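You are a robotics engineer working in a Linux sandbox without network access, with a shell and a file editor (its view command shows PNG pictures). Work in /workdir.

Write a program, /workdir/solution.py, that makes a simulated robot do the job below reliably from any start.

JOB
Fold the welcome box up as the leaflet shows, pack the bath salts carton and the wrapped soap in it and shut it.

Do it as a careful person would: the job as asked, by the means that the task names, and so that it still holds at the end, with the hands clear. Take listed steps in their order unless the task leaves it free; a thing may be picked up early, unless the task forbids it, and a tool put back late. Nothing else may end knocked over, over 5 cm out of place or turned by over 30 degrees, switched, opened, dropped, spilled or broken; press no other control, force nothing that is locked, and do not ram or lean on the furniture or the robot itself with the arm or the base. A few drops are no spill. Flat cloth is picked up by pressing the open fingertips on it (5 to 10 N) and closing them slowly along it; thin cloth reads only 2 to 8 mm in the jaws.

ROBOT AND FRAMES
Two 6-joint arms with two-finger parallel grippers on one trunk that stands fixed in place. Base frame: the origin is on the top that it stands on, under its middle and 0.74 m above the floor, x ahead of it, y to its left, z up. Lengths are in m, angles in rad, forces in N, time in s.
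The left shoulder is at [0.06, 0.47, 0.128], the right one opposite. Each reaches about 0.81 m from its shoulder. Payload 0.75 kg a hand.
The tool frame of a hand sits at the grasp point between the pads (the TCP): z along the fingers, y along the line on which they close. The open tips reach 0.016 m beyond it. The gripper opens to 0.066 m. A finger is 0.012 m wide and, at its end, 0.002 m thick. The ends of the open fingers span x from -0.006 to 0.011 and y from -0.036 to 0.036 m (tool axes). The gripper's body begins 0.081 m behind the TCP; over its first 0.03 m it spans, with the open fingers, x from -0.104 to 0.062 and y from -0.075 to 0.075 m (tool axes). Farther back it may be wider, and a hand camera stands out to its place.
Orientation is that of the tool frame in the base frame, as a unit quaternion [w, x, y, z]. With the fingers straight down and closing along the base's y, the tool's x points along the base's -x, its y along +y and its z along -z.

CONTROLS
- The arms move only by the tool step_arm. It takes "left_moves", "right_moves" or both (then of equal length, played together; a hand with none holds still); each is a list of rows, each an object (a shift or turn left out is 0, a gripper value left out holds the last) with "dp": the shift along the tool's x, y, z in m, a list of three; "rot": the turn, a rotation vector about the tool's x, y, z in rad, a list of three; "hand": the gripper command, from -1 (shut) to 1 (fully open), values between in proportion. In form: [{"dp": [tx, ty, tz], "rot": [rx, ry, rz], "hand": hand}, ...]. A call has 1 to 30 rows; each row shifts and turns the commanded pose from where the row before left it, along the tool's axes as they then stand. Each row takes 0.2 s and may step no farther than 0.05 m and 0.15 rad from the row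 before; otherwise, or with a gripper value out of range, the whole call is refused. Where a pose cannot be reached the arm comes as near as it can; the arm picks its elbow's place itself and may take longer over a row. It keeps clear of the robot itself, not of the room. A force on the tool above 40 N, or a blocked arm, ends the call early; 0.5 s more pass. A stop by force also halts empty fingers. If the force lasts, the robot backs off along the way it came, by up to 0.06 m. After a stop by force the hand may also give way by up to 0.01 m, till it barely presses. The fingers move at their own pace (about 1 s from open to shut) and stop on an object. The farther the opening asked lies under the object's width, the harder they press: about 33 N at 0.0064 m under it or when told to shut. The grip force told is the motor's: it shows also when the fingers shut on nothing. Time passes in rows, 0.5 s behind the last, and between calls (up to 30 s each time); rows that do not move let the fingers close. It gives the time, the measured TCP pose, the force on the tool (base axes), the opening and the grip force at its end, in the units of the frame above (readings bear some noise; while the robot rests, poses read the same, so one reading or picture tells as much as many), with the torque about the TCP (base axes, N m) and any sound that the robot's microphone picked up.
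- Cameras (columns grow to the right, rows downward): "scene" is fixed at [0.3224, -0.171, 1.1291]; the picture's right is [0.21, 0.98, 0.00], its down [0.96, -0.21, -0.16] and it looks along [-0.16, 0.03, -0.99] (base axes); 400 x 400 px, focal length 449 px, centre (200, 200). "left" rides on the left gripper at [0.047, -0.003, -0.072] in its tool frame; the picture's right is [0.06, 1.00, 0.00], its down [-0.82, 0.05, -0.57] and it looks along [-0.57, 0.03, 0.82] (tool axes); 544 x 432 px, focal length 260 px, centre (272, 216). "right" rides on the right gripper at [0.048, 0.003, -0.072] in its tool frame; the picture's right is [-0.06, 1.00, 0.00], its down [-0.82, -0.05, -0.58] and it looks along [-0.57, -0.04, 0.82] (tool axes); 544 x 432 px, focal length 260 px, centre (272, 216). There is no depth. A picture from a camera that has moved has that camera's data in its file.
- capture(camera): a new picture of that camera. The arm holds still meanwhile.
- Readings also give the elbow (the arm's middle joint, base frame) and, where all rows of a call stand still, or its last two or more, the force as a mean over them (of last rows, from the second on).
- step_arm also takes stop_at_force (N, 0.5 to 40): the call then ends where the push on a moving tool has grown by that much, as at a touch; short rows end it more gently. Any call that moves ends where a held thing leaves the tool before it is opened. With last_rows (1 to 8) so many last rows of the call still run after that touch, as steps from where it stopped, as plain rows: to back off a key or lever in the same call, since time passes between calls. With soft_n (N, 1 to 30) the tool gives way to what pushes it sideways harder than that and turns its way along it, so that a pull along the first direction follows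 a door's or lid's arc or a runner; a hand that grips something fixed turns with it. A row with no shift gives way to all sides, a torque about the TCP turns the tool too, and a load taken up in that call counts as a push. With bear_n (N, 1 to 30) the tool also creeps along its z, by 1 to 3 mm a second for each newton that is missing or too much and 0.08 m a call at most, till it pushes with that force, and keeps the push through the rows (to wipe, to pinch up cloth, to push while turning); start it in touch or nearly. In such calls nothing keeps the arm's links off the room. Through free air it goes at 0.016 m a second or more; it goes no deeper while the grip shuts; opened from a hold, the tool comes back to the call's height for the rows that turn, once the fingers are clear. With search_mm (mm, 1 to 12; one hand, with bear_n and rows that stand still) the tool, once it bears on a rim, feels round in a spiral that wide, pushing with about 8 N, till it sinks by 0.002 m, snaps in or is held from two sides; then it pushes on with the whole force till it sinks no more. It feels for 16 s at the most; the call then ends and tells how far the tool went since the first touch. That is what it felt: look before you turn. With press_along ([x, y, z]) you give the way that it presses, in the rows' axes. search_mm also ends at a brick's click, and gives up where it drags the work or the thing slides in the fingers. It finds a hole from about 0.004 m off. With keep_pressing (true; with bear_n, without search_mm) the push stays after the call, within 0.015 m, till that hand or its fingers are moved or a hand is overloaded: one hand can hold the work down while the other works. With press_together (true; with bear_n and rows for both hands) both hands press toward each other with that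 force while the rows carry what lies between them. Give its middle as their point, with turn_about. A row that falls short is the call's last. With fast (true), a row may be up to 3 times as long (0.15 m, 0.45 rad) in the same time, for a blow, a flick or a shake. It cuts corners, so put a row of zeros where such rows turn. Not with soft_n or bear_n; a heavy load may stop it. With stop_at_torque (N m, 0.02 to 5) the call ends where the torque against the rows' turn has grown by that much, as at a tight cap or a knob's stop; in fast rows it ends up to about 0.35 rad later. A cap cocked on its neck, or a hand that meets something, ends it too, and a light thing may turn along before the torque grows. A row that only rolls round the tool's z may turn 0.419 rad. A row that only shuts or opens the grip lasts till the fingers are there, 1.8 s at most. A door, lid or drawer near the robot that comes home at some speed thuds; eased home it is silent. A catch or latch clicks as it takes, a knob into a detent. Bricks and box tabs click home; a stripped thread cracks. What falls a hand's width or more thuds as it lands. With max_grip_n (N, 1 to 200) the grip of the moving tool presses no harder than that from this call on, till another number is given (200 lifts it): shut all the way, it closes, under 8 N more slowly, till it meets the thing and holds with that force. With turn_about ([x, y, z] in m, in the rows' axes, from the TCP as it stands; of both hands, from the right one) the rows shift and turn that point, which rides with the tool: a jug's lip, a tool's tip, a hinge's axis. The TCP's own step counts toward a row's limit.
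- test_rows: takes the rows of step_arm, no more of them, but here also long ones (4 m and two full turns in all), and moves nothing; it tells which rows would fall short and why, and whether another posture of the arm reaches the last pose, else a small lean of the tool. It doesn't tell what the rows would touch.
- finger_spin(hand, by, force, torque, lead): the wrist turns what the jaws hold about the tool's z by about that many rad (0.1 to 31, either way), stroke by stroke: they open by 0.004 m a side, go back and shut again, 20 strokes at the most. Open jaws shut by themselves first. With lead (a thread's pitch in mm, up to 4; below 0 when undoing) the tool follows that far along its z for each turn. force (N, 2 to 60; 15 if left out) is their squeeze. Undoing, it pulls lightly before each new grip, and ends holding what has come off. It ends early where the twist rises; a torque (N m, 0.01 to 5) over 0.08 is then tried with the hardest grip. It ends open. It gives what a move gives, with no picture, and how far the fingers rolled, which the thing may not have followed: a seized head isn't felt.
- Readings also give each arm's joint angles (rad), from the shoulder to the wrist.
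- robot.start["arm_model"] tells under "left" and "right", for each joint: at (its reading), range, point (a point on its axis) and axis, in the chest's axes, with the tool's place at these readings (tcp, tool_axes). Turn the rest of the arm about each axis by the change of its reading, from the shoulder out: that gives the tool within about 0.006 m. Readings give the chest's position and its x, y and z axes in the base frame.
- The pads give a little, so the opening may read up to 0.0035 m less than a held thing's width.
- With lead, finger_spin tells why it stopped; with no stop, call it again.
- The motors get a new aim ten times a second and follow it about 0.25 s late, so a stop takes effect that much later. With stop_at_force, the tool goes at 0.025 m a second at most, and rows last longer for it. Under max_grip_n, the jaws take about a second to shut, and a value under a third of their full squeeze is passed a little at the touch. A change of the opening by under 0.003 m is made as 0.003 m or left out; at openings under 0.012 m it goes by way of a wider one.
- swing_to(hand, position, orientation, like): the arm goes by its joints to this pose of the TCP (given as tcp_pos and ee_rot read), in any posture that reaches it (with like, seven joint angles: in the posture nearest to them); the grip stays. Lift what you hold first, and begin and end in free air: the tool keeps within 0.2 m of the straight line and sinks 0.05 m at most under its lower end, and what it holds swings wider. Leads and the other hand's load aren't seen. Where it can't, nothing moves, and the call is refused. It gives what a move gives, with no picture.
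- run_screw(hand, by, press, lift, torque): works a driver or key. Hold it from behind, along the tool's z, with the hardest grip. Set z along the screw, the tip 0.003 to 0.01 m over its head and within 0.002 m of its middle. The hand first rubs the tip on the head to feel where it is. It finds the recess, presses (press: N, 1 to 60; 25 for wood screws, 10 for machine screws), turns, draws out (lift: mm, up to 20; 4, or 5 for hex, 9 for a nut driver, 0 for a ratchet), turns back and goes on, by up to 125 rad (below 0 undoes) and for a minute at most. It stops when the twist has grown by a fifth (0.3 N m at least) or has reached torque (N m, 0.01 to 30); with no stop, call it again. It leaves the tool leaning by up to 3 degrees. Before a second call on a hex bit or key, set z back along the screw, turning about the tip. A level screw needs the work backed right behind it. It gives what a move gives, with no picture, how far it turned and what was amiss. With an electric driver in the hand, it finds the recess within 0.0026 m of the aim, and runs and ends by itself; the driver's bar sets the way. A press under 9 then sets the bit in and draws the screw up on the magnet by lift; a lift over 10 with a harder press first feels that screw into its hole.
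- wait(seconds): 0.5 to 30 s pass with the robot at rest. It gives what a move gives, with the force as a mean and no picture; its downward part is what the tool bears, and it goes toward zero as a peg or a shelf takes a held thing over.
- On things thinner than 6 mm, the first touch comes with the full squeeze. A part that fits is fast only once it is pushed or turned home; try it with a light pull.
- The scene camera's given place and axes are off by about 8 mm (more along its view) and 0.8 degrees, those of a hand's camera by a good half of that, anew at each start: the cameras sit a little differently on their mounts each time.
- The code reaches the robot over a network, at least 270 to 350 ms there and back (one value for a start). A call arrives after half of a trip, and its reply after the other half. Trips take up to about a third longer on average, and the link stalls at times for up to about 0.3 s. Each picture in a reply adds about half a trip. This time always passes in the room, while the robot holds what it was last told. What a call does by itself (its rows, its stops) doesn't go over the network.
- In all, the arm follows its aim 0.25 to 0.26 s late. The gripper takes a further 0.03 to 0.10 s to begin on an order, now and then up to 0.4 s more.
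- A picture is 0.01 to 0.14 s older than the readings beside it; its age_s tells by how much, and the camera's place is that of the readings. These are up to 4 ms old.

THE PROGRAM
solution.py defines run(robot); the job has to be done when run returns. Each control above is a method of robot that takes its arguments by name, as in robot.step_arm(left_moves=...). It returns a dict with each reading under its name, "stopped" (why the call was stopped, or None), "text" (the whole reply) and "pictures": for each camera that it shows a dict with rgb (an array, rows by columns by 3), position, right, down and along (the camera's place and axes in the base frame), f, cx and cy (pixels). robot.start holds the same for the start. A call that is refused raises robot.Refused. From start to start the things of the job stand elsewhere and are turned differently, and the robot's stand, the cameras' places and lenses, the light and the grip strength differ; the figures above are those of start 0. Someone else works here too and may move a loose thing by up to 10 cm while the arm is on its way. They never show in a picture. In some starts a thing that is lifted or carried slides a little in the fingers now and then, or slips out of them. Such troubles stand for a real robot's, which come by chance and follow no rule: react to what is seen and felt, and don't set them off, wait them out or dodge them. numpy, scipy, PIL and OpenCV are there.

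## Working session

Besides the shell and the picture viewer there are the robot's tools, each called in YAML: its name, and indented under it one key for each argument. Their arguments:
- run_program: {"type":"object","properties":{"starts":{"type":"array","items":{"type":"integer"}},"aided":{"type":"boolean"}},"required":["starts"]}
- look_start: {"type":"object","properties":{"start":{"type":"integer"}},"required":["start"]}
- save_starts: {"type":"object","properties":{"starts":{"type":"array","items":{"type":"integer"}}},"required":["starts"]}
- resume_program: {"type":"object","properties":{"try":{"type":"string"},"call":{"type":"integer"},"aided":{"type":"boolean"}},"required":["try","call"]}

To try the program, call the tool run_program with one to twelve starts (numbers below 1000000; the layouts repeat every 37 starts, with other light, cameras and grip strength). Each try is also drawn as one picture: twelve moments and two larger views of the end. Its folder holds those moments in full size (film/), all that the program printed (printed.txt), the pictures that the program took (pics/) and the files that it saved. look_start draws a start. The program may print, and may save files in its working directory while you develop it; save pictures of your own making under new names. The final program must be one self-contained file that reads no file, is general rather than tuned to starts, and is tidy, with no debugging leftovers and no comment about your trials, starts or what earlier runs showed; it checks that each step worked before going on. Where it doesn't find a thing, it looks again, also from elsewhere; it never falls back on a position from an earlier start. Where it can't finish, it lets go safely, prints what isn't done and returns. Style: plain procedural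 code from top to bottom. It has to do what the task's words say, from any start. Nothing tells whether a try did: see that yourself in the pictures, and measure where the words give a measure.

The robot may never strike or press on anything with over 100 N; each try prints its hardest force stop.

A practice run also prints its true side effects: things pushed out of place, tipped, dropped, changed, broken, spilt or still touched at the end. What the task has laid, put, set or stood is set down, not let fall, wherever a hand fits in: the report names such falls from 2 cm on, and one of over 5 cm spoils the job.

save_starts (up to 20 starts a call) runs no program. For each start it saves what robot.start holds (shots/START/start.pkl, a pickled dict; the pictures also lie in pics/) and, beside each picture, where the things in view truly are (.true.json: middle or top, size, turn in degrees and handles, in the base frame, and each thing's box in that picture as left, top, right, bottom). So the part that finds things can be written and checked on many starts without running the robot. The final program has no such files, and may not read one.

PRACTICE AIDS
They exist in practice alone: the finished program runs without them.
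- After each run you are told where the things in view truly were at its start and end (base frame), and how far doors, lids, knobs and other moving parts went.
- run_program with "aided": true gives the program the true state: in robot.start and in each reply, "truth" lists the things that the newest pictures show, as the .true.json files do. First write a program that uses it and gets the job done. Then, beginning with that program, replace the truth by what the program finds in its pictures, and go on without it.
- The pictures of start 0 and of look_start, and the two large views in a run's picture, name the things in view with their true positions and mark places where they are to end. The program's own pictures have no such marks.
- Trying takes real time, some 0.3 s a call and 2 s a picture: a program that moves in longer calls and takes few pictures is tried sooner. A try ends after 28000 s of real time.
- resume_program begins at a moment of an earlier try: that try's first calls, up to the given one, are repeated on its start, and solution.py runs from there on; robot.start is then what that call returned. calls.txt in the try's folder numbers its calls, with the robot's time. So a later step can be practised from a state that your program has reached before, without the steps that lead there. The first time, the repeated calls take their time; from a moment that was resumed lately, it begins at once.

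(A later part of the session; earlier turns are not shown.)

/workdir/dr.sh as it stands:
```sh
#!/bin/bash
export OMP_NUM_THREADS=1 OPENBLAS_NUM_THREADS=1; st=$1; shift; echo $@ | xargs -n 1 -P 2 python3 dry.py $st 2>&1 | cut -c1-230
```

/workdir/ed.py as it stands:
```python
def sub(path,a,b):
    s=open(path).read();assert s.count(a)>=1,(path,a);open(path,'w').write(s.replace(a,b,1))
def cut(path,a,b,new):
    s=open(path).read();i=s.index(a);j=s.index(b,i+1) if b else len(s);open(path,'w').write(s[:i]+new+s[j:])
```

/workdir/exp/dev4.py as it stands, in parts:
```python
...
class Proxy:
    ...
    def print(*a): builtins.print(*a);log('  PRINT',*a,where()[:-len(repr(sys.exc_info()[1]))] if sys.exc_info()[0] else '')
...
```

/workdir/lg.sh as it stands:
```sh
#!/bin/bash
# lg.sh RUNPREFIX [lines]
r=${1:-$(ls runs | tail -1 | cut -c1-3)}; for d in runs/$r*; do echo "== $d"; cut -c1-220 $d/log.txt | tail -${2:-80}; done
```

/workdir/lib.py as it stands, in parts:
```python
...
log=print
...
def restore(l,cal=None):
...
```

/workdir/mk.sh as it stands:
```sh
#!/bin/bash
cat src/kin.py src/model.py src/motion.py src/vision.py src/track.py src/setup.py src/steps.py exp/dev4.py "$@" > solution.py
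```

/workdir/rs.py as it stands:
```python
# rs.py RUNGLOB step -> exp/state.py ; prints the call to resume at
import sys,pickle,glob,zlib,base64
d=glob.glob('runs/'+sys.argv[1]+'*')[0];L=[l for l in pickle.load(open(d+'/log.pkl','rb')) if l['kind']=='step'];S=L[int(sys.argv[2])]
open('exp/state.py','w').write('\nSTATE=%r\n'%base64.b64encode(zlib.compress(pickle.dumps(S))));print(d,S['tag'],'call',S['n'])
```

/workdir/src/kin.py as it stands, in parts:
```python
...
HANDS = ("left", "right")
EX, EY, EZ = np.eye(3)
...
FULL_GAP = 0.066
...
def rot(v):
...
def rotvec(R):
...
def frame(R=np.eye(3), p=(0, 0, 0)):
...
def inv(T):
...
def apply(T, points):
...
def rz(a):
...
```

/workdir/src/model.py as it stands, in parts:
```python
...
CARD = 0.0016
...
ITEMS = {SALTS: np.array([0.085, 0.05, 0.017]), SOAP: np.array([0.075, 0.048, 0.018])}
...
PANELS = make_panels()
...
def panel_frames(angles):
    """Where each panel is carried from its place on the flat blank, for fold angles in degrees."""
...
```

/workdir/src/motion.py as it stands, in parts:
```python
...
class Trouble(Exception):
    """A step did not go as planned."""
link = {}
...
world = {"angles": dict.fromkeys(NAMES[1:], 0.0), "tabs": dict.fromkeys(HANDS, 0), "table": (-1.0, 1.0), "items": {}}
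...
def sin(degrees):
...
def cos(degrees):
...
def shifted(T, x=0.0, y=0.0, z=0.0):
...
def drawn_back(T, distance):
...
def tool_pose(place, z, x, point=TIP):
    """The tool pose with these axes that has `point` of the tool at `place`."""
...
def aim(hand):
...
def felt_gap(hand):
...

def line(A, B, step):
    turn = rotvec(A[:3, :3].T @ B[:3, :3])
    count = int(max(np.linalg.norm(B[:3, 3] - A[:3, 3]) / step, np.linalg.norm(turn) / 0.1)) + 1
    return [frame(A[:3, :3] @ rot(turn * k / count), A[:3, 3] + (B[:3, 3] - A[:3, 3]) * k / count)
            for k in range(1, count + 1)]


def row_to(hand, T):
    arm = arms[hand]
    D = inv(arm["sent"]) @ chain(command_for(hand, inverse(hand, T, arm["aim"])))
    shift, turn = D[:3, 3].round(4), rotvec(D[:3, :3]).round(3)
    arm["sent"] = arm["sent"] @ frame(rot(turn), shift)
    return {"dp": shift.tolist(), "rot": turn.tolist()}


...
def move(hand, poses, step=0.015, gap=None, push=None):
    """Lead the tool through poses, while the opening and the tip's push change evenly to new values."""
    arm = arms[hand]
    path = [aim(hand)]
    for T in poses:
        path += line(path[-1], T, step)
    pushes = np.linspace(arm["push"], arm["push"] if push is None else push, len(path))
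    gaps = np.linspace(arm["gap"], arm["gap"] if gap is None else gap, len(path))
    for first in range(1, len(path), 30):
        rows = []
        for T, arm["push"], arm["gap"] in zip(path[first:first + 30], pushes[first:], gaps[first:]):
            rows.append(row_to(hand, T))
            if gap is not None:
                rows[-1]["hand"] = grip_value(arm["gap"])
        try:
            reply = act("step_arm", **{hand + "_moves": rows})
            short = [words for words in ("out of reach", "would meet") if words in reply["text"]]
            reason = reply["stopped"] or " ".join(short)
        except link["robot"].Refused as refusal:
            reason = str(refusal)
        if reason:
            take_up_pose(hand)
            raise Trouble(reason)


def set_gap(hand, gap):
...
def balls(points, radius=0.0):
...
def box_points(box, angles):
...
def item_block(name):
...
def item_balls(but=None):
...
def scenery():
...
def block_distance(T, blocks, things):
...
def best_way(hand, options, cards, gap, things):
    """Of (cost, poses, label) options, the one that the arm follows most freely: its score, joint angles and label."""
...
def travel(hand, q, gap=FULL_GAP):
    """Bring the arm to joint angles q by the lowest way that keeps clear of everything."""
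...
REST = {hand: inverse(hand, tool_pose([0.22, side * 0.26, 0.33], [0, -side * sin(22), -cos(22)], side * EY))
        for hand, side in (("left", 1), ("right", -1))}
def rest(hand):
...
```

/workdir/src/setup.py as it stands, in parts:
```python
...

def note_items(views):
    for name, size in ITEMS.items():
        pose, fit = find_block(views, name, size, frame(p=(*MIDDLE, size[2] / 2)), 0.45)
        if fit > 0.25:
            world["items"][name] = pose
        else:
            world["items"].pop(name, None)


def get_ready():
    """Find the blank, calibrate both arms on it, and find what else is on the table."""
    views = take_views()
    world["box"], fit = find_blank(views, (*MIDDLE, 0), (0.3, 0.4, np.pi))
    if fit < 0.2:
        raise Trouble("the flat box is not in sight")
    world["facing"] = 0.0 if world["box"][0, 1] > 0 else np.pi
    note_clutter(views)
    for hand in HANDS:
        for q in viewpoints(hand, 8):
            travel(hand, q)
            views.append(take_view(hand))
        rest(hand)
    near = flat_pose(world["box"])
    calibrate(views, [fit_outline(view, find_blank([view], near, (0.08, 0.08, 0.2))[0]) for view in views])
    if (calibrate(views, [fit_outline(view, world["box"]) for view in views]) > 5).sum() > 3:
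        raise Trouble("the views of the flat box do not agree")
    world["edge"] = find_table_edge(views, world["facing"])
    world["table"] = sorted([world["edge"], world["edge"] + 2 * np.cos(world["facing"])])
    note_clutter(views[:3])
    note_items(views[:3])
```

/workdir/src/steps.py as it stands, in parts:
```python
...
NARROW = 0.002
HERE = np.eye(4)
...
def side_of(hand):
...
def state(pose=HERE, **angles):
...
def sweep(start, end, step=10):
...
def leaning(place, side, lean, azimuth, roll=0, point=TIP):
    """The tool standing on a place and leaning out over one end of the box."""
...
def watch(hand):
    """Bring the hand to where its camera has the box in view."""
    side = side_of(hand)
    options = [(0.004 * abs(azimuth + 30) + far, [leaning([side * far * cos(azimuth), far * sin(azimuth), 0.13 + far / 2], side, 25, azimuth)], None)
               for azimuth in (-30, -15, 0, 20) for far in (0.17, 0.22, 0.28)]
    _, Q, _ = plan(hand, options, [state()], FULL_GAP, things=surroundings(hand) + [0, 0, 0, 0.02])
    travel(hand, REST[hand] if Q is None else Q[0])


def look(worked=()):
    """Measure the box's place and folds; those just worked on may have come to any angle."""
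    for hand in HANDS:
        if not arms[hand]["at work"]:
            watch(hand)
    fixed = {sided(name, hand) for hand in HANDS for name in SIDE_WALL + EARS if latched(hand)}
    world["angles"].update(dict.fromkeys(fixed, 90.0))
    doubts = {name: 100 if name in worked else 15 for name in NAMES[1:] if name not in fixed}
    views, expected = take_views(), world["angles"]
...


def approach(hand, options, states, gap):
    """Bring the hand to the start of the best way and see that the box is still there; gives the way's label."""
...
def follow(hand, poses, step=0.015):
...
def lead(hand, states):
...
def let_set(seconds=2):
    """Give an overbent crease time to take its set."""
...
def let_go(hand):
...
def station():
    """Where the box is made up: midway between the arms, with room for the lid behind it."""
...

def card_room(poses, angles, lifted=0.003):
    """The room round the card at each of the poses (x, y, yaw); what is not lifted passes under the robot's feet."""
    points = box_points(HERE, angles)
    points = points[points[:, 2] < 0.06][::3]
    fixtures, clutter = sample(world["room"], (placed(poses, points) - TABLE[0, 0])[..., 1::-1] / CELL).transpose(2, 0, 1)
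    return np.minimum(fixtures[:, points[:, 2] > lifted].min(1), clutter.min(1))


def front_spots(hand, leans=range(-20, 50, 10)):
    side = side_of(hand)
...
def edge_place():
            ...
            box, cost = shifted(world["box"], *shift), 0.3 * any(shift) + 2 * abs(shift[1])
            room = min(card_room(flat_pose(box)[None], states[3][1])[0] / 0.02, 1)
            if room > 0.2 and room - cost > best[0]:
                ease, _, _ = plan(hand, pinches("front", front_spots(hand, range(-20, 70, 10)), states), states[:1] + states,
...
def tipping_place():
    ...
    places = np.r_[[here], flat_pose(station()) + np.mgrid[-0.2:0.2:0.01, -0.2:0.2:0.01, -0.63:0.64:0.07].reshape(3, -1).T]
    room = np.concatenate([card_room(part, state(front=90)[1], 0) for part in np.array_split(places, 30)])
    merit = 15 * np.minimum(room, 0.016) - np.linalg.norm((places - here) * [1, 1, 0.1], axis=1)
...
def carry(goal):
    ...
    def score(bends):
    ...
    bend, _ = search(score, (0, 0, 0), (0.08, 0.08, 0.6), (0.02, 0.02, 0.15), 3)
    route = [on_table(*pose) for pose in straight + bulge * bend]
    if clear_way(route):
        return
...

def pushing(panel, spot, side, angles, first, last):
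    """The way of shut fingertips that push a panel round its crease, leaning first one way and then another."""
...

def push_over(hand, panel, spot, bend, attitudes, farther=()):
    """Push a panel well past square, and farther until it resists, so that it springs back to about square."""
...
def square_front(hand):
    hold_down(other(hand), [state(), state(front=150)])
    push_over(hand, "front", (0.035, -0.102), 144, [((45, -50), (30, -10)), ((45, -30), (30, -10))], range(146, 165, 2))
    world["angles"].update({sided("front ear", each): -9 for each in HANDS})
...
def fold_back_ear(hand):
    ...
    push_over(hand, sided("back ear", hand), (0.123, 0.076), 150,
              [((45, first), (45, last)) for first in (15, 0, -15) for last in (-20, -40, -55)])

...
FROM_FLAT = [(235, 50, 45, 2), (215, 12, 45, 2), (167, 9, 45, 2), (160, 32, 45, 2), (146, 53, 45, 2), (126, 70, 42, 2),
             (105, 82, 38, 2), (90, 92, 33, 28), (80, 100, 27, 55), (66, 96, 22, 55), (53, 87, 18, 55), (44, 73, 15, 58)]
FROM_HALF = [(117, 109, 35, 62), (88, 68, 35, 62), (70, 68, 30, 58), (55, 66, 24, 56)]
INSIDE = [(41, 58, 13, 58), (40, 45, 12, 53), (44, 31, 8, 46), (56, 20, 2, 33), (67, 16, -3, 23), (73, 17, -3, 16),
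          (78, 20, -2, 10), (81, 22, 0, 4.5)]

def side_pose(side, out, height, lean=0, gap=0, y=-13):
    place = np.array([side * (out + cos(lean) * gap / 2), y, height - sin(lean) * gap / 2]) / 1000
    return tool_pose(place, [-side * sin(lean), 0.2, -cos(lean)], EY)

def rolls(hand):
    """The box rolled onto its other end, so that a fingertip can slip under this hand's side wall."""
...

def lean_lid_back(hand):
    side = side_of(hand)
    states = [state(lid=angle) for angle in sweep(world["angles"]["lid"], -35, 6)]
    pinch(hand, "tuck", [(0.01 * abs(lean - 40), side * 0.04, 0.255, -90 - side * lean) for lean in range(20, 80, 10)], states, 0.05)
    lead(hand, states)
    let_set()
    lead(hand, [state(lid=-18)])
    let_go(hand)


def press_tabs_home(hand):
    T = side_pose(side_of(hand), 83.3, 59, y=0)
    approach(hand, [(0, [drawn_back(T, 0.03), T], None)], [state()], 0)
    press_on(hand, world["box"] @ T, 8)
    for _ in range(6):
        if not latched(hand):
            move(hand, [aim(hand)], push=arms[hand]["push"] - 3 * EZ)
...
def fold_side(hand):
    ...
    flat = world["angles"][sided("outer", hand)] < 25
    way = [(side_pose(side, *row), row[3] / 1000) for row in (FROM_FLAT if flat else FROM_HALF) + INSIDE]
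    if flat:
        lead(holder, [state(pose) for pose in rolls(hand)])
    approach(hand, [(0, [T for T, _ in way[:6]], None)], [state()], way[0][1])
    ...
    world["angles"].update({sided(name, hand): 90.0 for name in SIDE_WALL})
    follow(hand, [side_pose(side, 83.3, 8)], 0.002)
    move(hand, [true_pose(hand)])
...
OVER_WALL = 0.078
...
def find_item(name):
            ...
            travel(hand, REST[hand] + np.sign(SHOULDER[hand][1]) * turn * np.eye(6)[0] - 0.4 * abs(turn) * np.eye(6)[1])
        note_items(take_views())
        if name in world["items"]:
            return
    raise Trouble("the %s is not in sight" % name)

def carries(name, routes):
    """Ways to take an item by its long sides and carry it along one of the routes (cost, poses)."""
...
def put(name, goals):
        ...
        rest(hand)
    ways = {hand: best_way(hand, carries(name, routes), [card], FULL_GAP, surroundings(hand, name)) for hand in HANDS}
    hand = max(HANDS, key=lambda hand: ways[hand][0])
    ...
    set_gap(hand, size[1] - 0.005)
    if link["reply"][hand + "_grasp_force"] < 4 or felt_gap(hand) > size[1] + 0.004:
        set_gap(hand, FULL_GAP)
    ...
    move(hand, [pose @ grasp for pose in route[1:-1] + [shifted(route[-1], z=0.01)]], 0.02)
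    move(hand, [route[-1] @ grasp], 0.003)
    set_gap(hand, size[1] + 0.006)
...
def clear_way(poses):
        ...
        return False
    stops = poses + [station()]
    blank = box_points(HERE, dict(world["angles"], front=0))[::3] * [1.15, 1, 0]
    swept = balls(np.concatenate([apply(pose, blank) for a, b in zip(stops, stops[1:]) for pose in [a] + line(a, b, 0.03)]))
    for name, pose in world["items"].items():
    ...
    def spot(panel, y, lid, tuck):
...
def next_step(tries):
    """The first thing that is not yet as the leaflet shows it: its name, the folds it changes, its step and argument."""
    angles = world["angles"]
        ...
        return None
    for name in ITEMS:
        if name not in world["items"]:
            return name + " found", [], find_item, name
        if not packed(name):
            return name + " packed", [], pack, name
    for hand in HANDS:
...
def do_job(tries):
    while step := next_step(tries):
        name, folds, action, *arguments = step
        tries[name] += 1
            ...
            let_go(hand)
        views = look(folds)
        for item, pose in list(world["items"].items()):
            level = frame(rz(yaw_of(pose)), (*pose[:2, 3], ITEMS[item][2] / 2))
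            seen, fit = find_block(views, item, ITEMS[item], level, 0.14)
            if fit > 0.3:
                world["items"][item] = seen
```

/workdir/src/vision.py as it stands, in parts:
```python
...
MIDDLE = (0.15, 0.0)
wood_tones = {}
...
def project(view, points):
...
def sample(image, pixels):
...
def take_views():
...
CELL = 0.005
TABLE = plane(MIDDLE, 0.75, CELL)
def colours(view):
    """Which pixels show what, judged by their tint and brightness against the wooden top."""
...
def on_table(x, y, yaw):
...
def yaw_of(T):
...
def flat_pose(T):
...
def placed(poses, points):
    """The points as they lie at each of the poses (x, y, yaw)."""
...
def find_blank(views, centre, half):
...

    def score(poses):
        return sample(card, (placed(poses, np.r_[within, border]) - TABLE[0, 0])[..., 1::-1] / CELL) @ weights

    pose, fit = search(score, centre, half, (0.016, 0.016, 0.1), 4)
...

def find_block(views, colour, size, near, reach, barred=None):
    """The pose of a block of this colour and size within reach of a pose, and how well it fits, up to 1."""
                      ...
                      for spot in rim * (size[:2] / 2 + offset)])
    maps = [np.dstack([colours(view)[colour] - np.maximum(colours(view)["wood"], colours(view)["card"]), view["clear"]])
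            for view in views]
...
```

View /workdir/v/a.png

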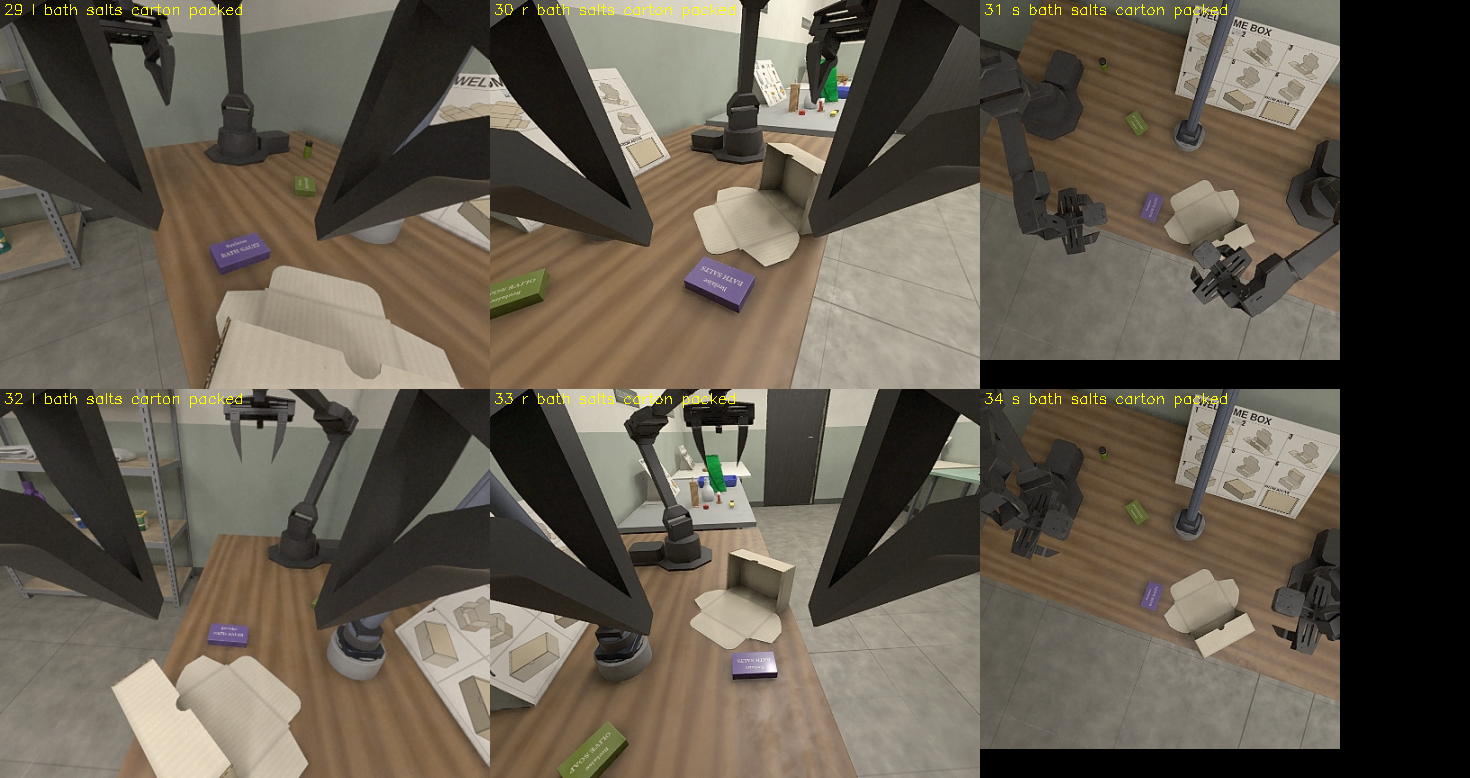

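```bash
cd /workdir && python3 - <<'E'
from ed import *
cut('src/steps.py','def carries(name, routes):','    for hand in HANDS:\n        rest(hand)\n    ways','''def routes_to(name, goals):
    """Free routes (cost, poses) for an item to any of the goals (cost, pose), the lower the better."""
    start, routes = world["items"][name], []
    things = np.r_[scenery(), item_balls(name), balls(box_points(world["box"], world["angles"]))]
    for cost, goal in goals:
        for end in (goal, goal @ frame(rz(np.pi))):
            for low in (0.032, OVER_WALL):
                ways = [(0, [shifted(end, z=low)])]
                for far in (0.18, 0.26):
                    beside = shifted(end, y=np.sign(start[1, 3] - end[1, 3]) * far)
                    ways.append((far / 3, [shifted(beside, z=low), shifted(beside, z=OVER_WALL), shifted(end, z=OVER_WALL)]))
                for extra, stops in ways:
                    way = lines([shifted(start, z=low)] + stops, 0.025)
                    if all(block_distance(pose, item_block(name), things) > 0.01 for pose in way):
                        routes.append((cost + extra + 3 * low + 0.002 * len(way), [start, *way, end]))
    return routes


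def carries(name, routes):
    """Ways to take an item by its long sides and carry it along one of the routes."""
    options = []
    for cost, route in routes:
        poses = np.array([shifted(route[0], z=0.07), route[0], *route[1:-2:2], *route[-2:], shifted(route[-1], z=OVER_WALL)])
        for lean in (0, -10, 10, -20, 20):
            for flip in (1, -1):
                grasp = tool_pose([0, 0, 0.005 - ITEMS[name][2] / 2], [sin(lean), 0, -cos(lean)], flip * EX)
                options.append((cost + 0.004 * abs(lean), poses @ grasp, (grasp, route)))
    return options


def gripping(hand):
    return link["reply"][hand + "_grasp_force"] > 4


def put(name, goals):
    """Pick an item up, carry it low, and set it down at one of the goals."""
    start, size = world["items"][name], ITEMS[name]
    options, card = carries(name, routes_to(name, goals)), box_points(world["box"], world["angles"])
''')
sub('src/steps.py','best_way(hand, carries(name, routes), [card]','best_way(hand, options, [card]')
cut('src/steps.py','    if link["reply"][hand + "_grasp_force"] < 4 or','    move(hand, [route[-1] @ grasp], 0.003)','''    if not gripping(hand) or felt_gap(hand) > size[1] + 0.004:
        set_gap(hand, FULL_GAP)
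        raise Trouble("the %s hand missed the %s" % (hand, name))
    try:
        move(hand, [pose @ grasp for pose in route[1:-1] + [shifted(route[-1], z=0.01)]], 0.026)
    except Trouble:
        if gripping(hand):
            reached = np.argmin([np.linalg.norm(pose @ grasp - aim(hand)) for pose in route])
            move(hand, [pose @ grasp for pose in route[reached::-1]])
            set_gap(hand, FULL_GAP)
        raise
''')
sub('src/steps.py','''    stops = poses + [station()]
''','')
sub('src/steps.py','for a, b in zip(stops, stops[1:]) for pose in [a] + line(a, b, 0.03)]','for pose in lines(poses + [station()], 0.03)]')
cut('src/motion.py','def line(A, B, step):','def row_to','''def lines(stops, step):
    """Poses in small steps from each stop to the next."""
    path = [stops[0]]
    for A, B in zip(stops, stops[1:]):
        turn, shift = rotvec(A[:3, :3].T @ B[:3, :3]), B[:3, 3] - A[:3, 3]
        count = int(max(np.linalg.norm(shift) / step, np.linalg.norm(turn) / 0.1)) + 1
        path += [frame(A[:3, :3] @ rot(turn * k / count), A[:3, 3] + shift * k / count) for k in range(1, count + 1)]
    return path


''')
sub('src/motion.py','''    path = [aim(hand)]
    for T in poses:
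        path += line(path[-1], T, step)
''','''    path = lines([aim(hand), *poses], step)
''')
E
grep -n "line(" src/*.py | grep -v "lines(\|outline(" ; python3 rs.py 057_start12 2 && ./mk.sh exp/state.py && python3 -c "import solution" && ./dr.sh - 12 9; tail -3 runs/057_start12/calls.txt
```

```text
runs/057_start12 bath salts carton packed call 455
12 RF[w 2,-21] RF(32,3,98) RF FB(34,5,98) FB C(26,0,90) SF fe be fe be S S P P w w T l0.07 q r-0.04 q l0.04 L | 1055s cpu 11
9 RF[b 26,-32] RF[w -1,-19] RF(38,2,90) RF l-0.10 FB C(26,0,90) SF fe be fe be S S P P w w T l0.07 q r-0.04 q l0.04 L | 1051s cpu 12
478 792.0 s capture
479 792.5 s capture
480 793.1 s capture
```

resume_program:
  try: "057_start12"
  call: 455
  aided: true

```text
start 12: the program ran to its end; ended at 1077 s after 193 calls; force stops 0; side effects: none; picture: runs/058_start12/film.png
truly, at the start (base frame, m): welcome box middle [0.215, 0.034, 0.001], turned 98.0 degrees; bath salts carton middle [0.115, -0.314, 0.009], turned -32.0 degrees; welcome box inside top [0.212, 0.034, 0.002], turned 98.0 degrees; wrapped soap middle [0.015, -0.176, 0.009], turned -127.0 degrees; welcome box left inner wall middle [0.24, -0.14, 0.001], turned to 0.0 degrees (shut 90.0, open 0.0); welcome box left wall top middle [0.236, -0.11, 0.001], turned to 0.0 degrees (shut 90.0, open 0.0); welcome box left outer wall middle [0.231, -0.079, 0.001], turned to -0.0 degrees (shut 90.0, open 0.0); welcome box right inner wall middle [0.191, 0.208, 0.001], turned to 0.0 degrees (shut 90.0, open 0.0); welcome box left front ear middle [0.313, -0.061, 0.001], turned to -0.0 degrees (shut 90.0, open 0.0); welcome box right front ear middle [0.283, 0.153, 0.001], turned to -0.0 degrees (shut 90.0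, open 0.0); welcome box left back ear middle [0.148, -0.084, 0.001], turned to 0.0 degrees (shut 90.0, open 0.0); welcome box right wall top middle [0.195, 0.178, 0.001], turned to 0.0 degrees (shut 90.0, open 0.0)
truly, at the end (base frame, m): welcome box middle [0.264, -0.009, 0.001], turned 88.0 degrees; bath salts carton middle [0.259, -0.04, 0.011], turned 177.0 degrees; welcome box inside top [0.26, -0.009, 0.002], turned 88.0 degrees; wrapped soap middle [0.261, 0.022, 0.011], turned 180.0 degrees; welcome box left lid wing middle [0.226, -0.091, 0.115], turned to 74.8 degrees (shut 90.0, open 0.0); welcome box right lid wing middle [0.232, 0.067, 0.115], turned to 98.7 degrees (shut 90.0, open 0.0); welcome box tuck flap middle [0.232, -0.008, 0.177], turned to 69.7 degrees (shut 90.0, open 0.0); welcome box left wall top middle [0.261, -0.093, 0.058], turned to 87.8 degrees (shut 90.0, open 0.0); welcome box right wall top middle [0.268, 0.075, 0.058], turned to 88.5 degrees (shut 90.0, open 0.0); welcome box left outer wall middle [0.261, -0.095, 0.03], turned to 89.6 degrees (shut 90.0, open 0.0); welcome box right outer wall middle [0.268, 0.077, 0.03], turned to 89.5 degrees (shut 90.0, open 0.0); welcome box left inner wall middle [0.261, -0.09, 0.03], turned to 92.6 degrees (shut 90.0, open 0.0); welcome box right inner wall middle [0.267, 0.072, 0.03], turned to 91.0 degrees (shut 90.0, open 0.0); welcome box lid middle [0.208, -0.007, 0.113], turned to -0.9 degrees (shut 90.0, open 0.0); welcome box front wall middle [0.321, -0.011, 0.029], turned to 89.2 degrees (shut 90.0, open 0.0); welcome box back wall middle [0.209, -0.007, 0.03], turned to 90.5 degrees (shut 90.0, open 0.0)
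truly, parts that move: welcome box left inner wall turns from 90 (shut) to 0 (open) degrees: 0 at the start, 0 to 108.8 on the way, 92.6 at the end; welcome box left wall top turns from 90 (shut) to 0 (open) degrees: 0 at the start, 0 to 102.4 on the way, 87.8 at the end; welcome box left outer wall turns from 90 (shut) to 0 (open) degrees: -0 at the start, -0 to 90.4 on the way, 89.6 at the end; welcome box right inner wall turns from 90 (shut) to 0 (open) degrees: 0 at the start, 0 to 103.3 on the way, 91 at the end; welcome box left front ear turns from 90 (shut) to 0 (open) degrees: -0 at the start, -0 to 90 on the way, 89.5 at the end; welcome box right front ear turns from 90 (shut) to 0 (open) degrees: -0 at the start, -0 to 90 on the way, 89.5 at the end; welcome box left back ear turns from 90 (shut) to 0 (open) degrees: 0 at the start, 0 to 92.2 on the way, 89.5 at the end; welcome box right wall top turns from 90 (shut) to 0 (open) degrees: 0 at the start, 0 to 101.1 on the way, 88.5 at the end
wrapped soap packed: no way to pick up the wrapped soap
wrapped soap packed: no way to pick up the wrapped soap
```

```bash
cd /workdir && ./lg.sh
```

```text
== runs/058_start12
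456 #0 bath salts carton packed bath salts carton t=750 cpu=1 p0
476   look 0.60 (267,-7,89) err(-1,0,0) F=89/90 B=89/90 L=-15/-15 fe+=90 be+=90 o+=90/90 r+=90/89 i+=90/91 fe-=90 be-=90 o-=90/90 r-=90/88 i-=90/93
476 #1 wrapped soap packed wrapped soap t=786 cpu=3 p5
497   look 0.59 (267,-7,89) err(-1,0,0)
497 #2 wing crease+ left t=823 cpu=5 p10
525   look 0.58 (266,-8,88) err(-1,0,1) L=-12/-12 w+=74/75
525 #3 wing crease- right t=871 cpu=7 p15
554   look 0.58 (264,-8,89) err(-1,1,-0) L=-11/-12 w-=76/75
554 #4 tuck left t=921 cpu=9 p20
587   look 0.59 (264,-10,88) err(-1,0,0) L=5/2 T=68/70 w+=68/68
587 #5 wing+ left t=983 cpu=12 p25
632   look 0.60 (265,-9,88) err(-1,0,-0) L=1/-1 w+=98/99
632 #6 wrapped soap packed wrapped soap t=1049 cpu=14 p30
636   PRINT wrapped soap packed: no way to pick up the wrapped soap do_job pack put 
641   look 0.60 (265,-9,88) err(-1,0,-0)
641 #7 wrapped soap packed wrapped soap t=1065 cpu=16 p33
643   PRINT wrapped soap packed: no way to pick up the wrapped soap do_job pack put 
648   look 0.61 (265,-9,88) err(-1,0,-0)
648 #8 wrapped soap packed wrapped soap t=1075 cpu=17 p36
648 stopped
```

```bash
cd /workdir && python3 - <<'E'
from ed import *
sub('src/vision.py','def find_block(views','''def item_map(view, colour):
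    """For each pixel: whether it shows this colour or the ground, and whether neither robot nor raised card hides it."""
    clear, masks = view["clear"].copy(), colours(view)
    for name, F in panel_frames(world["angles"]).items():
        corners = apply(world["box"] @ F, np.pad(PANELS[name]["outline"], ((0, 0), (0, 1))))
        if corners[:, 2].max() > 0.02:
            cv2.fillPoly(clear, [project(view, np.maximum(corners, (-np.inf, -np.inf, 0.02))).astype(np.int32)], 0)
    return np.dstack([(masks[colour] - np.maximum(masks["wood"], masks["card"])) * clear, clear])


def find_block(views''')
cut('src/vision.py','    maps = [np.dstack([colours(view)[colour]','\n    def score(poses):\n        points = apply(near','    maps = [item_map(view, colour) for view in views]\n')
sub('src/steps.py','''            if fit > 0.3:
                world["items"][item] = seen''','''            if fit > 0.45:
                world["items"][item] = seen''')
E
cat > ti1.py <<'E'
exec(open('lib.py').read())
run=sys.argv[1];L=pickle.load(open(glob.glob('runs/'+run+'*')[0]+'/log.pkl','rb'));P=[]
for l in L:
    if l['kind']=='pic': P.append(l)
    if l['kind']=='step' and len(P)>2:
        wood_tones.update(l['wood']);V=[restore(p) for p in P[-3:]];s=l['tag'][:12];T={}
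        for v in V: T.update(v['truth'])
        for n in ITEMS:
            if n in T:
                t=l['OFF']@frame(rz(np.radians(T[n]['yaw'])),[*T[n]['centre'][:2],ITEMS[n][2]/2]);seen,fit=find_block(V,n,ITEMS[n],t,0.14);E=inv(t)@seen;s+=' | %.2f (%.0f,%.0f,%.0f)'%(fit,*E[:2,3]*1000,np.degrees(yaw_of(E)))
        print(s)
E
python3 ti1.py 058; python3 ti1.py 056_start12
python3 - <<'E'
import sys,pickle,glob,zlib,base64
L=[l for l in pickle.load(open('runs/058_start12/log.pkl','rb')) if l['kind']=='step'];S=L[6];S['world']['items']=L[3]['world']['items']
open('exp/state.py','w').write('\nSTATE=%r\n'%base64.b64encode(zlib.compress(pickle.dumps(S))))
E
./mk.sh exp/state.py
```

```text
wrapped soap | 0.45 (4,3,0) | 0.75 (1,-0,5)
wing crease+ | 0.44 (4,3,2) | 0.38 (1,2,-2)
wing crease- | 0.43 (3,3,0) | 0.37 (2,1,-2)
tuck | 0.45 (4,3,2) | 0.38 (4,-0,7)
wing+ | 0.44 (3,3,2) | 0.41 (0,2,-3)
wrapped soap | 0.43 (2,3,2) | 0.40 (8,1,-2)
wrapped soap | 0.45 (3,2,0) | 0.41 (5,0,-2)
wrapped soap | 0.45 (3,2,0) | 0.39 (7,0,0)
front wall u | 0.67 (8,2,2) | 0.63 (-1,9,3)
front wall u | 0.62 (2,2,7) | 0.64 (1,-1,2)
front wall u | 0.64 (2,2,3) | 0.63 (1,-0,-0)
back wall up | 0.61 (3,3,5) | 0.65 (4,0,3)
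box between  | 0.59 (2,3,7) | 0.74 (2,-2,-0)
front | 0.73 (2,0,3) | 0.74 (0,-1,-2)
front ear+ | 0.72 (2,1,3) | 0.74 (2,-1,-2)
back ear+ | 0.72 (1,0,5) | 0.75 (0,0,5)
front ear- | 0.71 (-1,2,2) | 0.74 (1,1,5)
back ear- | 0.70 (2,1,2) | 0.74 (3,-1,-3)
side wall+ | 0.70 (2,1,3) | 0.75 (3,-0,-2)
side wall+ | 0.72 (2,1,2) | 0.74 (-1,-1,3)
side wall+ | 0.72 (2,0,2) | 0.74 (1,-1,-0)
side wall+ | 0.74 (-1,1,2) | 0.73 (0,0,5)
```

```bash
cd /workdir && python3 - <<'E'
from ed import *
cut('src/setup.py','def note_items(views):','def get_ready','''def note_item(views, name):
    """See whether an item is still where it was, else where it is now; tells whether it is in sight."""
    size, known = ITEMS[name], world["items"].get(name)
    near, reach = ((*MIDDLE, 0), 0.45) if known is None else (flat_pose(known), 0.14)
    seen, fit = find_block(views, name, size, shifted(on_table(*near), z=size[2] / 2), reach)
    if fit > 0.28 and (known is None or np.linalg.norm((seen - known)[:3] @ [0.03, 0, 0, 1]) > 0.016):
        world["items"][name] = seen
    return fit > 0.28


''')
sub('src/setup.py','    note_items(views[:3])\n','    for name in ITEMS:\n        note_item(views[:3], name)\n')
sub('src/steps.py','''        note_items(take_views())
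        if name in world["items"]:
''','''        if note_item(take_views(), name):
''')
cut('src/steps.py','        views = look(folds)\n',None,'''        views = look(changed)
        for item in list(world["items"]):
            if not note_item(views, item) and item in changed:
                del world["items"][item]
''')
sub('src/steps.py','name, folds, action, *arguments','name, changed, action, *arguments')
sub('src/steps.py','its name, the folds it changes,','its name, what it changes,')
sub('src/steps.py','" packed", [], pack','" packed", [name], pack')
E
./mk.sh exp/state.py; python3 -c "import solution"
```

```text
(no output)
```

resume_program:
  try: "058_start12"
  call: 632
  aided: true

```text
start 12: the program ran to its end; ended at 1188 s after 93 calls; force stops 0; side effects: none; picture: runs/059_start12/film.png
truly, at the start (base frame, m): welcome box middle [0.215, 0.034, 0.001], turned 98.0 degrees; bath salts carton middle [0.115, -0.314, 0.009], turned -32.0 degrees; welcome box inside top [0.212, 0.034, 0.002], turned 98.0 degrees; wrapped soap middle [0.015, -0.176, 0.009], turned -127.0 degrees; welcome box left inner wall middle [0.24, -0.14, 0.001], turned to 0.0 degrees (shut 90.0, open 0.0); welcome box left wall top middle [0.236, -0.11, 0.001], turned to 0.0 degrees (shut 90.0, open 0.0); welcome box left outer wall middle [0.231, -0.079, 0.001], turned to -0.0 degrees (shut 90.0, open 0.0); welcome box right inner wall middle [0.191, 0.208, 0.001], turned to 0.0 degrees (shut 90.0, open 0.0); welcome box left front ear middle [0.313, -0.061, 0.001], turned to -0.0 degrees (shut 90.0, open 0.0); welcome box right front ear middle [0.283, 0.153, 0.001], turned to -0.0 degrees (shut 90.0, open 0.0); welcome box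 left back ear middle [0.148, -0.084, 0.001], turned to 0.0 degrees (shut 90.0, open 0.0); welcome box right wall top middle [0.195, 0.178, 0.001], turned to 0.0 degrees (shut 90.0, open 0.0)
truly, at the end (base frame, m): welcome box left wall top middle [0.262, -0.093, 0.058], turned to 87.6 degrees (shut 90.0, open 0.0); welcome box right wall top middle [0.269, 0.074, 0.058], turned to 89.2 degrees (shut 90.0, open 0.0); welcome box left lid wing middle [0.263, -0.084, 0.035], turned to 97.5 degrees (shut 90.0, open 0.0); welcome box right lid wing middle [0.269, 0.065, 0.035], turned to 98.2 degrees (shut 90.0, open 0.0); welcome box left outer wall middle [0.261, -0.096, 0.03], turned to 89.5 degrees (shut 90.0, open 0.0); welcome box right outer wall middle [0.269, 0.076, 0.03], turned to 89.6 degrees (shut 90.0, open 0.0); welcome box left inner wall middle [0.262, -0.091, 0.03], turned to 91.9 degrees (shut 90.0, open 0.0); welcome box right inner wall middle [0.269, 0.071, 0.03], turned to 90.8 degrees (shut 90.0, open 0.0); welcome box lid middle [0.265, -0.01, 0.056], turned to 91.1 degrees (shut 90.0, open 0.0); welcome box front wall middle [0.322, -0.012, 0.029], turned to 89.4 degrees (shut 90.0, open 0.0); welcome box back wall middle [0.21, -0.007, 0.03], turned to 91.0 degrees (shut 90.0, open 0.0)
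truly, parts that move: welcome box left inner wall turns from 90 (shut) to 0 (open) degrees: 0 at the start, 0 to 92.9 on the way, 91.9 at the end; welcome box left wall top turns from 90 (shut) to 0 (open) degrees: 0 at the start, 0 to 88 on the way, 87.6 at the end; welcome box left outer wall turns from 90 (shut) to 0 (open) degrees: -0 at the start, -0 to 90.4 on the way, 89.5 at the end; welcome box right inner wall turns from 90 (shut) to 0 (open) degrees: 0 at the start, 0 to 91.5 on the way, 90.8 at the end; welcome box left front ear turns from 90 (shut) to 0 (open) degrees: -0 at the start, -0 to -0 on the way, -0 at the end; welcome box right front ear turns from 90 (shut) to 0 (open) degrees: -0 at the start, -0 to -0 on the way, -0 at the end; welcome box left back ear turns from 90 (shut) to 0 (open) degrees: 0 at the start, 0 to 0 on the way, 0 at the end; welcome box right wall top turns from 90 (shut) to 0 (open) degrees: 0 at the start, 0 to 89.5 on the way, 89.2 at the end
```

```bash
cd /workdir && ./lg.sh
```

```text
== runs/059_start12
633 #0 wing- right t=1052 cpu=1 p0
678   look 0.62 (264,-10,87) err(-1,1,-0) F=88/89 B=91/90 L=-1/-1 T=70/70 fe+=90 be+=90 w+=97/98 o+=90/90 r+=90/89 i+=90/91 fe-=90 be-=90 w-=98/98 o-=90/90 r-=90/88 i-=90/92
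678 #1 lid shut left t=1118 cpu=3 p5
725   look 0.67 (266,-9,87) err(-1,0,0) L=92/91 T=85/88 w+=87/98 w-=79/98
725 #2 end t=1186 cpu=5 p10
```

View /workdir/runs/059_start12/film.png

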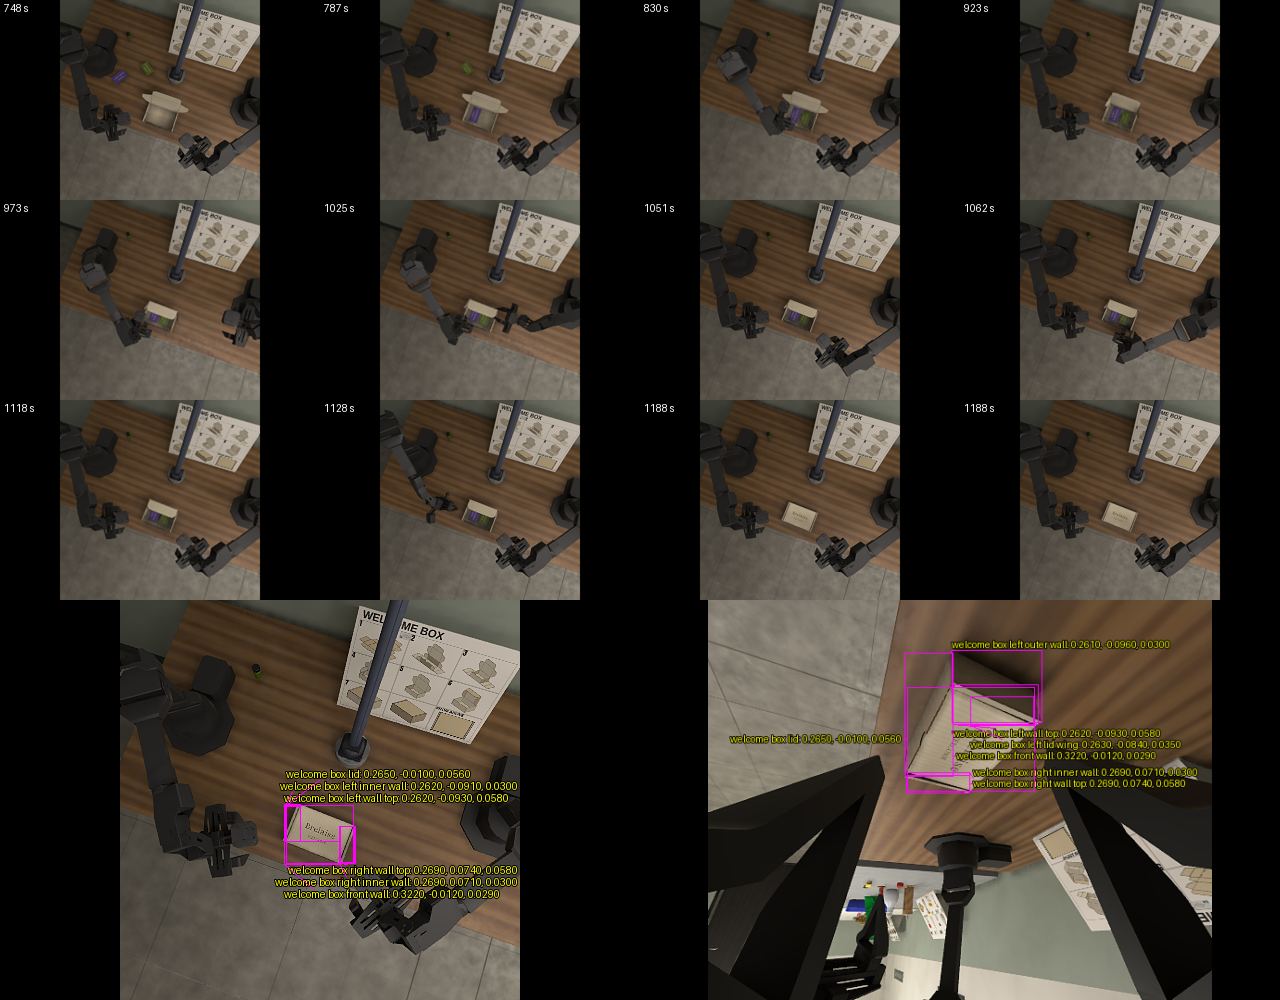

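```bash
cd /workdir; cp -r src old/src_ctx6a; python3 mv.py 059_start12 690 718 | cut -c1-110
```

```text
690 1137 st  r tip(-84,-10,59) e(0,0,1) F(-0,-1,2) g0.0/23
691 1138 st  r tip(-83,-10,59) e(1,0,2) F(-0,-0,6) g0.0/23
692 1140 st  r tip(-83,-10,59) e(1,0,2) F(-1,0,12) g0.0/23
693 1141 sw  l tip(153,-78,297) e(0,-2,2) F(1,0,-2) g65.5/0
694 1143 sw  l tip(25,44,305) e(0,1,-0) F(-2,-1,-1) g65.5/0
695 1144 sw  l tip(16,39,214) e(-1,0,-0) F(-0,-0,2) g65.5/0
696 1146 st  l tip(-0,33,157) e(-0,2,-1) F(-0,0,2) g65.5/0
697 1148 st  l tip(-1,15,157) e(-1,2,-0) F(4,3,-2) g65.5/1
698 1150 st  l tip(-1,-2,154) e(-1,4,0) F(3,3,-2) g65.5/0
699 1151 st  l tip(-3,-21,146) e(-3,3,0) F(5,3,-1) g65.8/0
700 1152 st  l tip(-3,-36,136) e(-3,4,1) F(3,3,0) g65.8/1
701 1154 st  l tip(-3,-49,123) e(-3,3,2) F(2,2,0) g65.8/0
702 1156 st  l tip(-0,-33,109) e(-0,-0,2) F(-1,-1,3) g50.6/0
703 1157 st  l tip(1,-31,105) e(1,-2,1) F(3,2,-1) g43.2/0
704 1158 st  l tip(2,-31,99) e(2,-4,2) F(3,2,1) g33.8/1
705 1160 st  l tip(2,-34,88) e(2,-4,1) F(5,3,-0) g34.0/0
706 1161 st  l tip(2,-36,80) e(2,-4,1) F(3,2,0) g34.0/0
707 1163 st  l tip(-0,-39,74) e(-0,-3,1) F(4,4,-0) g38.2/0
708 1165 st  l tip(-0,-51,82) e(-0,0,1) F(-5,-4,-1) g48.3/0
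709 1166 st  l tip(-0,-53,73) e(-0,-0,0) F(-0,1,2) g48.3/0
710 1167 st  l tip(-0,-54,65) e(-0,-0,1) F(1,0,2) g48.3/0
711 1168 st  l tip(-0,-54,61) e(-0,0,1) F(-1,-1,2) g48.3/0
712 1169 st  l tip(-0,-54,58) e(-0,-0,0) F(-0,-1,2) g48.3/0
713 1170 st  l tip(-0,-54,57) e(-0,-0,1) F(0,0,5) g48.3/0
714 1173 wa 
715 1175 st  l tip(15,-55,109) e(-0,-1,0) F(-1,-1,-3) g48.3/0
716 1176 st  r tip(-85,-9,59) e(-1,1,-1) F(-1,1,-2) g0.0/24
717 1178 st  r tip(-123,-10,99) e(-0,-0,-1) F(2,-3,-1) g0.0/23
718 1179 st  l tip(15,-56,110) e(-0,-1,2) F(-0,-0,-2) g66.0/0
```

```bash
cd /workdir && python3 - <<'E'
from ed import *
f='src/steps.py'
sub(f,'''    travel(hand, REST[hand] if Q is None else Q[0])
''','''    try:
        travel(hand, REST[hand] if Q is None else Q[0])
    except Trouble:
        rest(hand)
''')
cut(f,'def pushing(panel','def push_over','''def pushing(panel, spot, side, angles, first, last, face=-1):
    """The way of shut fingertips that push a panel round its crease, leaning first one way and then another."""
    way = []
    for angle, attitude in zip(angles, np.linspace(first, last, len(angles))):
        F = panel_frames(state(**{panel: angle})[1])[panel]
        T = leaning(apply(F, [side * spot[0], spot[1], CARD * (face > 0)]), side, *attitude)
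        way.append(shifted(T, *face * F[:3, 2] * (abs(F[:3, 2] @ T[:3, :2]) @ [0.0085, 0.003])))
    return way


''')
sub(f,'''144, [((45, -50), (30, -10)), ((45, -30), (30, -10))], range(146, 165, 2))''','''144,
              [(first, last) for first in ((45, -50), (45, -30), (36, -60)) for last in ((30, -10), (22, -10))], range(146, 165, 2))''')
sub(f,'''[((45, first), (45, last)) for first in (15, 0, -15) for last in (-20, -40, -55)])''','''[((lean, first), (lean, last)) for lean, first in ((45, 15), (45, 0), (34, 30), (26, 30)) for last in (-20, -45)])''')
sub(f,'def side_pose(side, out, height, lean=0, gap=0, y=-13):','def side_pose(side, tilt, out, height, lean=0, gap=0, y=-13):')
sub(f,'[-side * sin(lean), 0.2, -cos(lean)]','[-side * sin(lean), tilt, -cos(lean)]')
cut(f,'def lean_lid_back(hand):','def press_tabs_home','''def lean_lid_back(hand):
    """Bend the lid back, so that its wings are out of the side walls' way."""
    now, options = world["angles"]["lid"], []
    angles = sweep(now + 14, -36)
    for k, attitude in enumerate((lean, azimuth) for lean in (40, 30, 52) for azimuth in (-45, -60, -30)):
        way = pushing("lid", (0.03, 0.205), side_of(hand), angles, attitude, attitude, 1)
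        options.append((0.03 * k, [drawn_back(way[0], 0.05)] + way, way))
    way = approach(hand, options, [state(lid=min(angle, now)) for angle in [now, *angles]], NARROW)
    follow(hand, way)
    let_set()
    follow(hand, way[:1:-1])
    world["angles"]["lid"] = -16
    let_go(hand)


''')
sub(f,'side_pose(side_of(hand), 83.3, 59, y=0)','side_pose(side_of(hand), 0.2, 83.3, 59, y=0)')
sub(f,'''        look()
        lean_lid_back''','''        lean_lid_back''')
cut(f,'    way = [(side_pose(side, *row), row[3]','    if flat:\n        follow','''    rows, options = (FROM_FLAT if flat else FROM_HALF) + INSIDE, []
    for k, tilt in enumerate((0.2, 0.05, -0.1, -0.25)):
        way = [(side_pose(side, np.interp(row[2], (18, 33), (0.2, tilt)), *row), row[3] / 1000) for row in rows]
        options.append((0.05 * k, [T for T, _ in way], way))
    if flat:
        lead(holder, [state(pose) for pose in rolls(hand)])
    way = approach(hand, options, [state()], rows[0][3] / 1000)
''')
sub(f,'side_pose(side, 83.3, 8)','side_pose(side, 0.2, 83.3, 8)')
cut(f,'def card_room(','def front_spots','''def card_room(poses, angles, lifted=0.003):
    """The card's room to the robot's feet, under which it passes unless lifted, and to the clutter, at poses (x, y, yaw)."""
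    points = box_points(HERE, angles)
    points = points[points[:, 2] < 0.06][::3]
    feet, clutter = sample(world["room"], (placed(poses, points) - TABLE[0, 0])[..., 1::-1] / CELL).transpose(2, 0, 1)
    return np.c_[feet[:, points[:, 2] > lifted].min(1), clutter.min(1)]


''')
sub(f,'''            room = min(card_room(flat_pose(box)[None], states[3][1])[0] / 0.02, 1)
''','''            way_in = card_room(np.linspace(flat_pose(box), [station()[0, 3], *flat_pose(box)[1:]], 12), states[3][1])
            room = min(way_in[:, 0].min() / 0.02, way_in[0, 1] / 0.02, 1)
''')
sub(f,'card_room(part, state(front=90)[1], 0) for','card_room(part, state(front=90)[1], 0).min(1) for')
sub(f,'''    route = [on_table(*pose) for pose in straight + bulge * bend]
''','''    if card_room(straight + bulge * bend, state(front=upright)[1])[1:].min() < -0.003:
        raise Trouble("no room to move the box")
    route = [on_table(*pose) for pose in straight + bulge * bend]
''')
E
python3 d2.py "[test(s,x) for s in (1,20) for x in (0.17,0.19,0.21)];test(12,0.26)"
```

```text
1 0.17 SF 1.0 0.4 fe 1.0 1.0 be 1.0 0.1 S1 1.0 1.0 -inf X S2 1.0 -inf X w 1.0 1.0 T 1.0 -inf X q 1.0 1.0 L 1.0 0.7
1 0.19 SF 1.0 0.5 fe 1.0 1.0 be 1.0 0.2 S1 1.0 1.0 -inf X S2 1.0 -inf X w 1.0 1.0 T 1.0 0.1 q 1.0 1.0 L 1.0 1.0
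1 0.21 SF 1.0 0.4 fe 1.0 1.0 be 1.0 0.3 S1 1.0 1.0 -inf X S2 1.0 -inf X w 1.0 1.0 T 1.0 0.2 q 1.0 1.0 L 1.0 1.0
20 0.17 SF 1.0 0.4 fe 1.0 1.0 be 1.0 0.1 S1 1.0 1.0 -inf X S2 1.0 -inf X w 1.0 1.0 T 1.0 -inf X q 1.0 1.0 L 1.0 0.7
20 0.19 SF 1.0 0.5 fe 1.0 1.0 be 1.0 0.2 S1 1.0 1.0 -inf X S2 1.0 -inf X w 1.0 1.0 T 1.0 0.1 q 1.0 1.0 L 1.0 1.0
20 0.21 SF 1.0 0.4 fe 1.0 1.0 be 1.0 -inf X S1 1.0 1.0 -inf X S2 1.0 -inf X w 1.0 1.0 T 1.0 0.2 q 1.0 1.0 L 1.0 1.0
12 0.26 SF 1.0 1.0 fe 1.0 1.0 be 1.0 1.0 S1 1.0 1.0 1.0 S2 1.0 1.0 w 1.0 1.0 T 1.0 0.4 q 1.0 1.0 L 1.0 1.0
```

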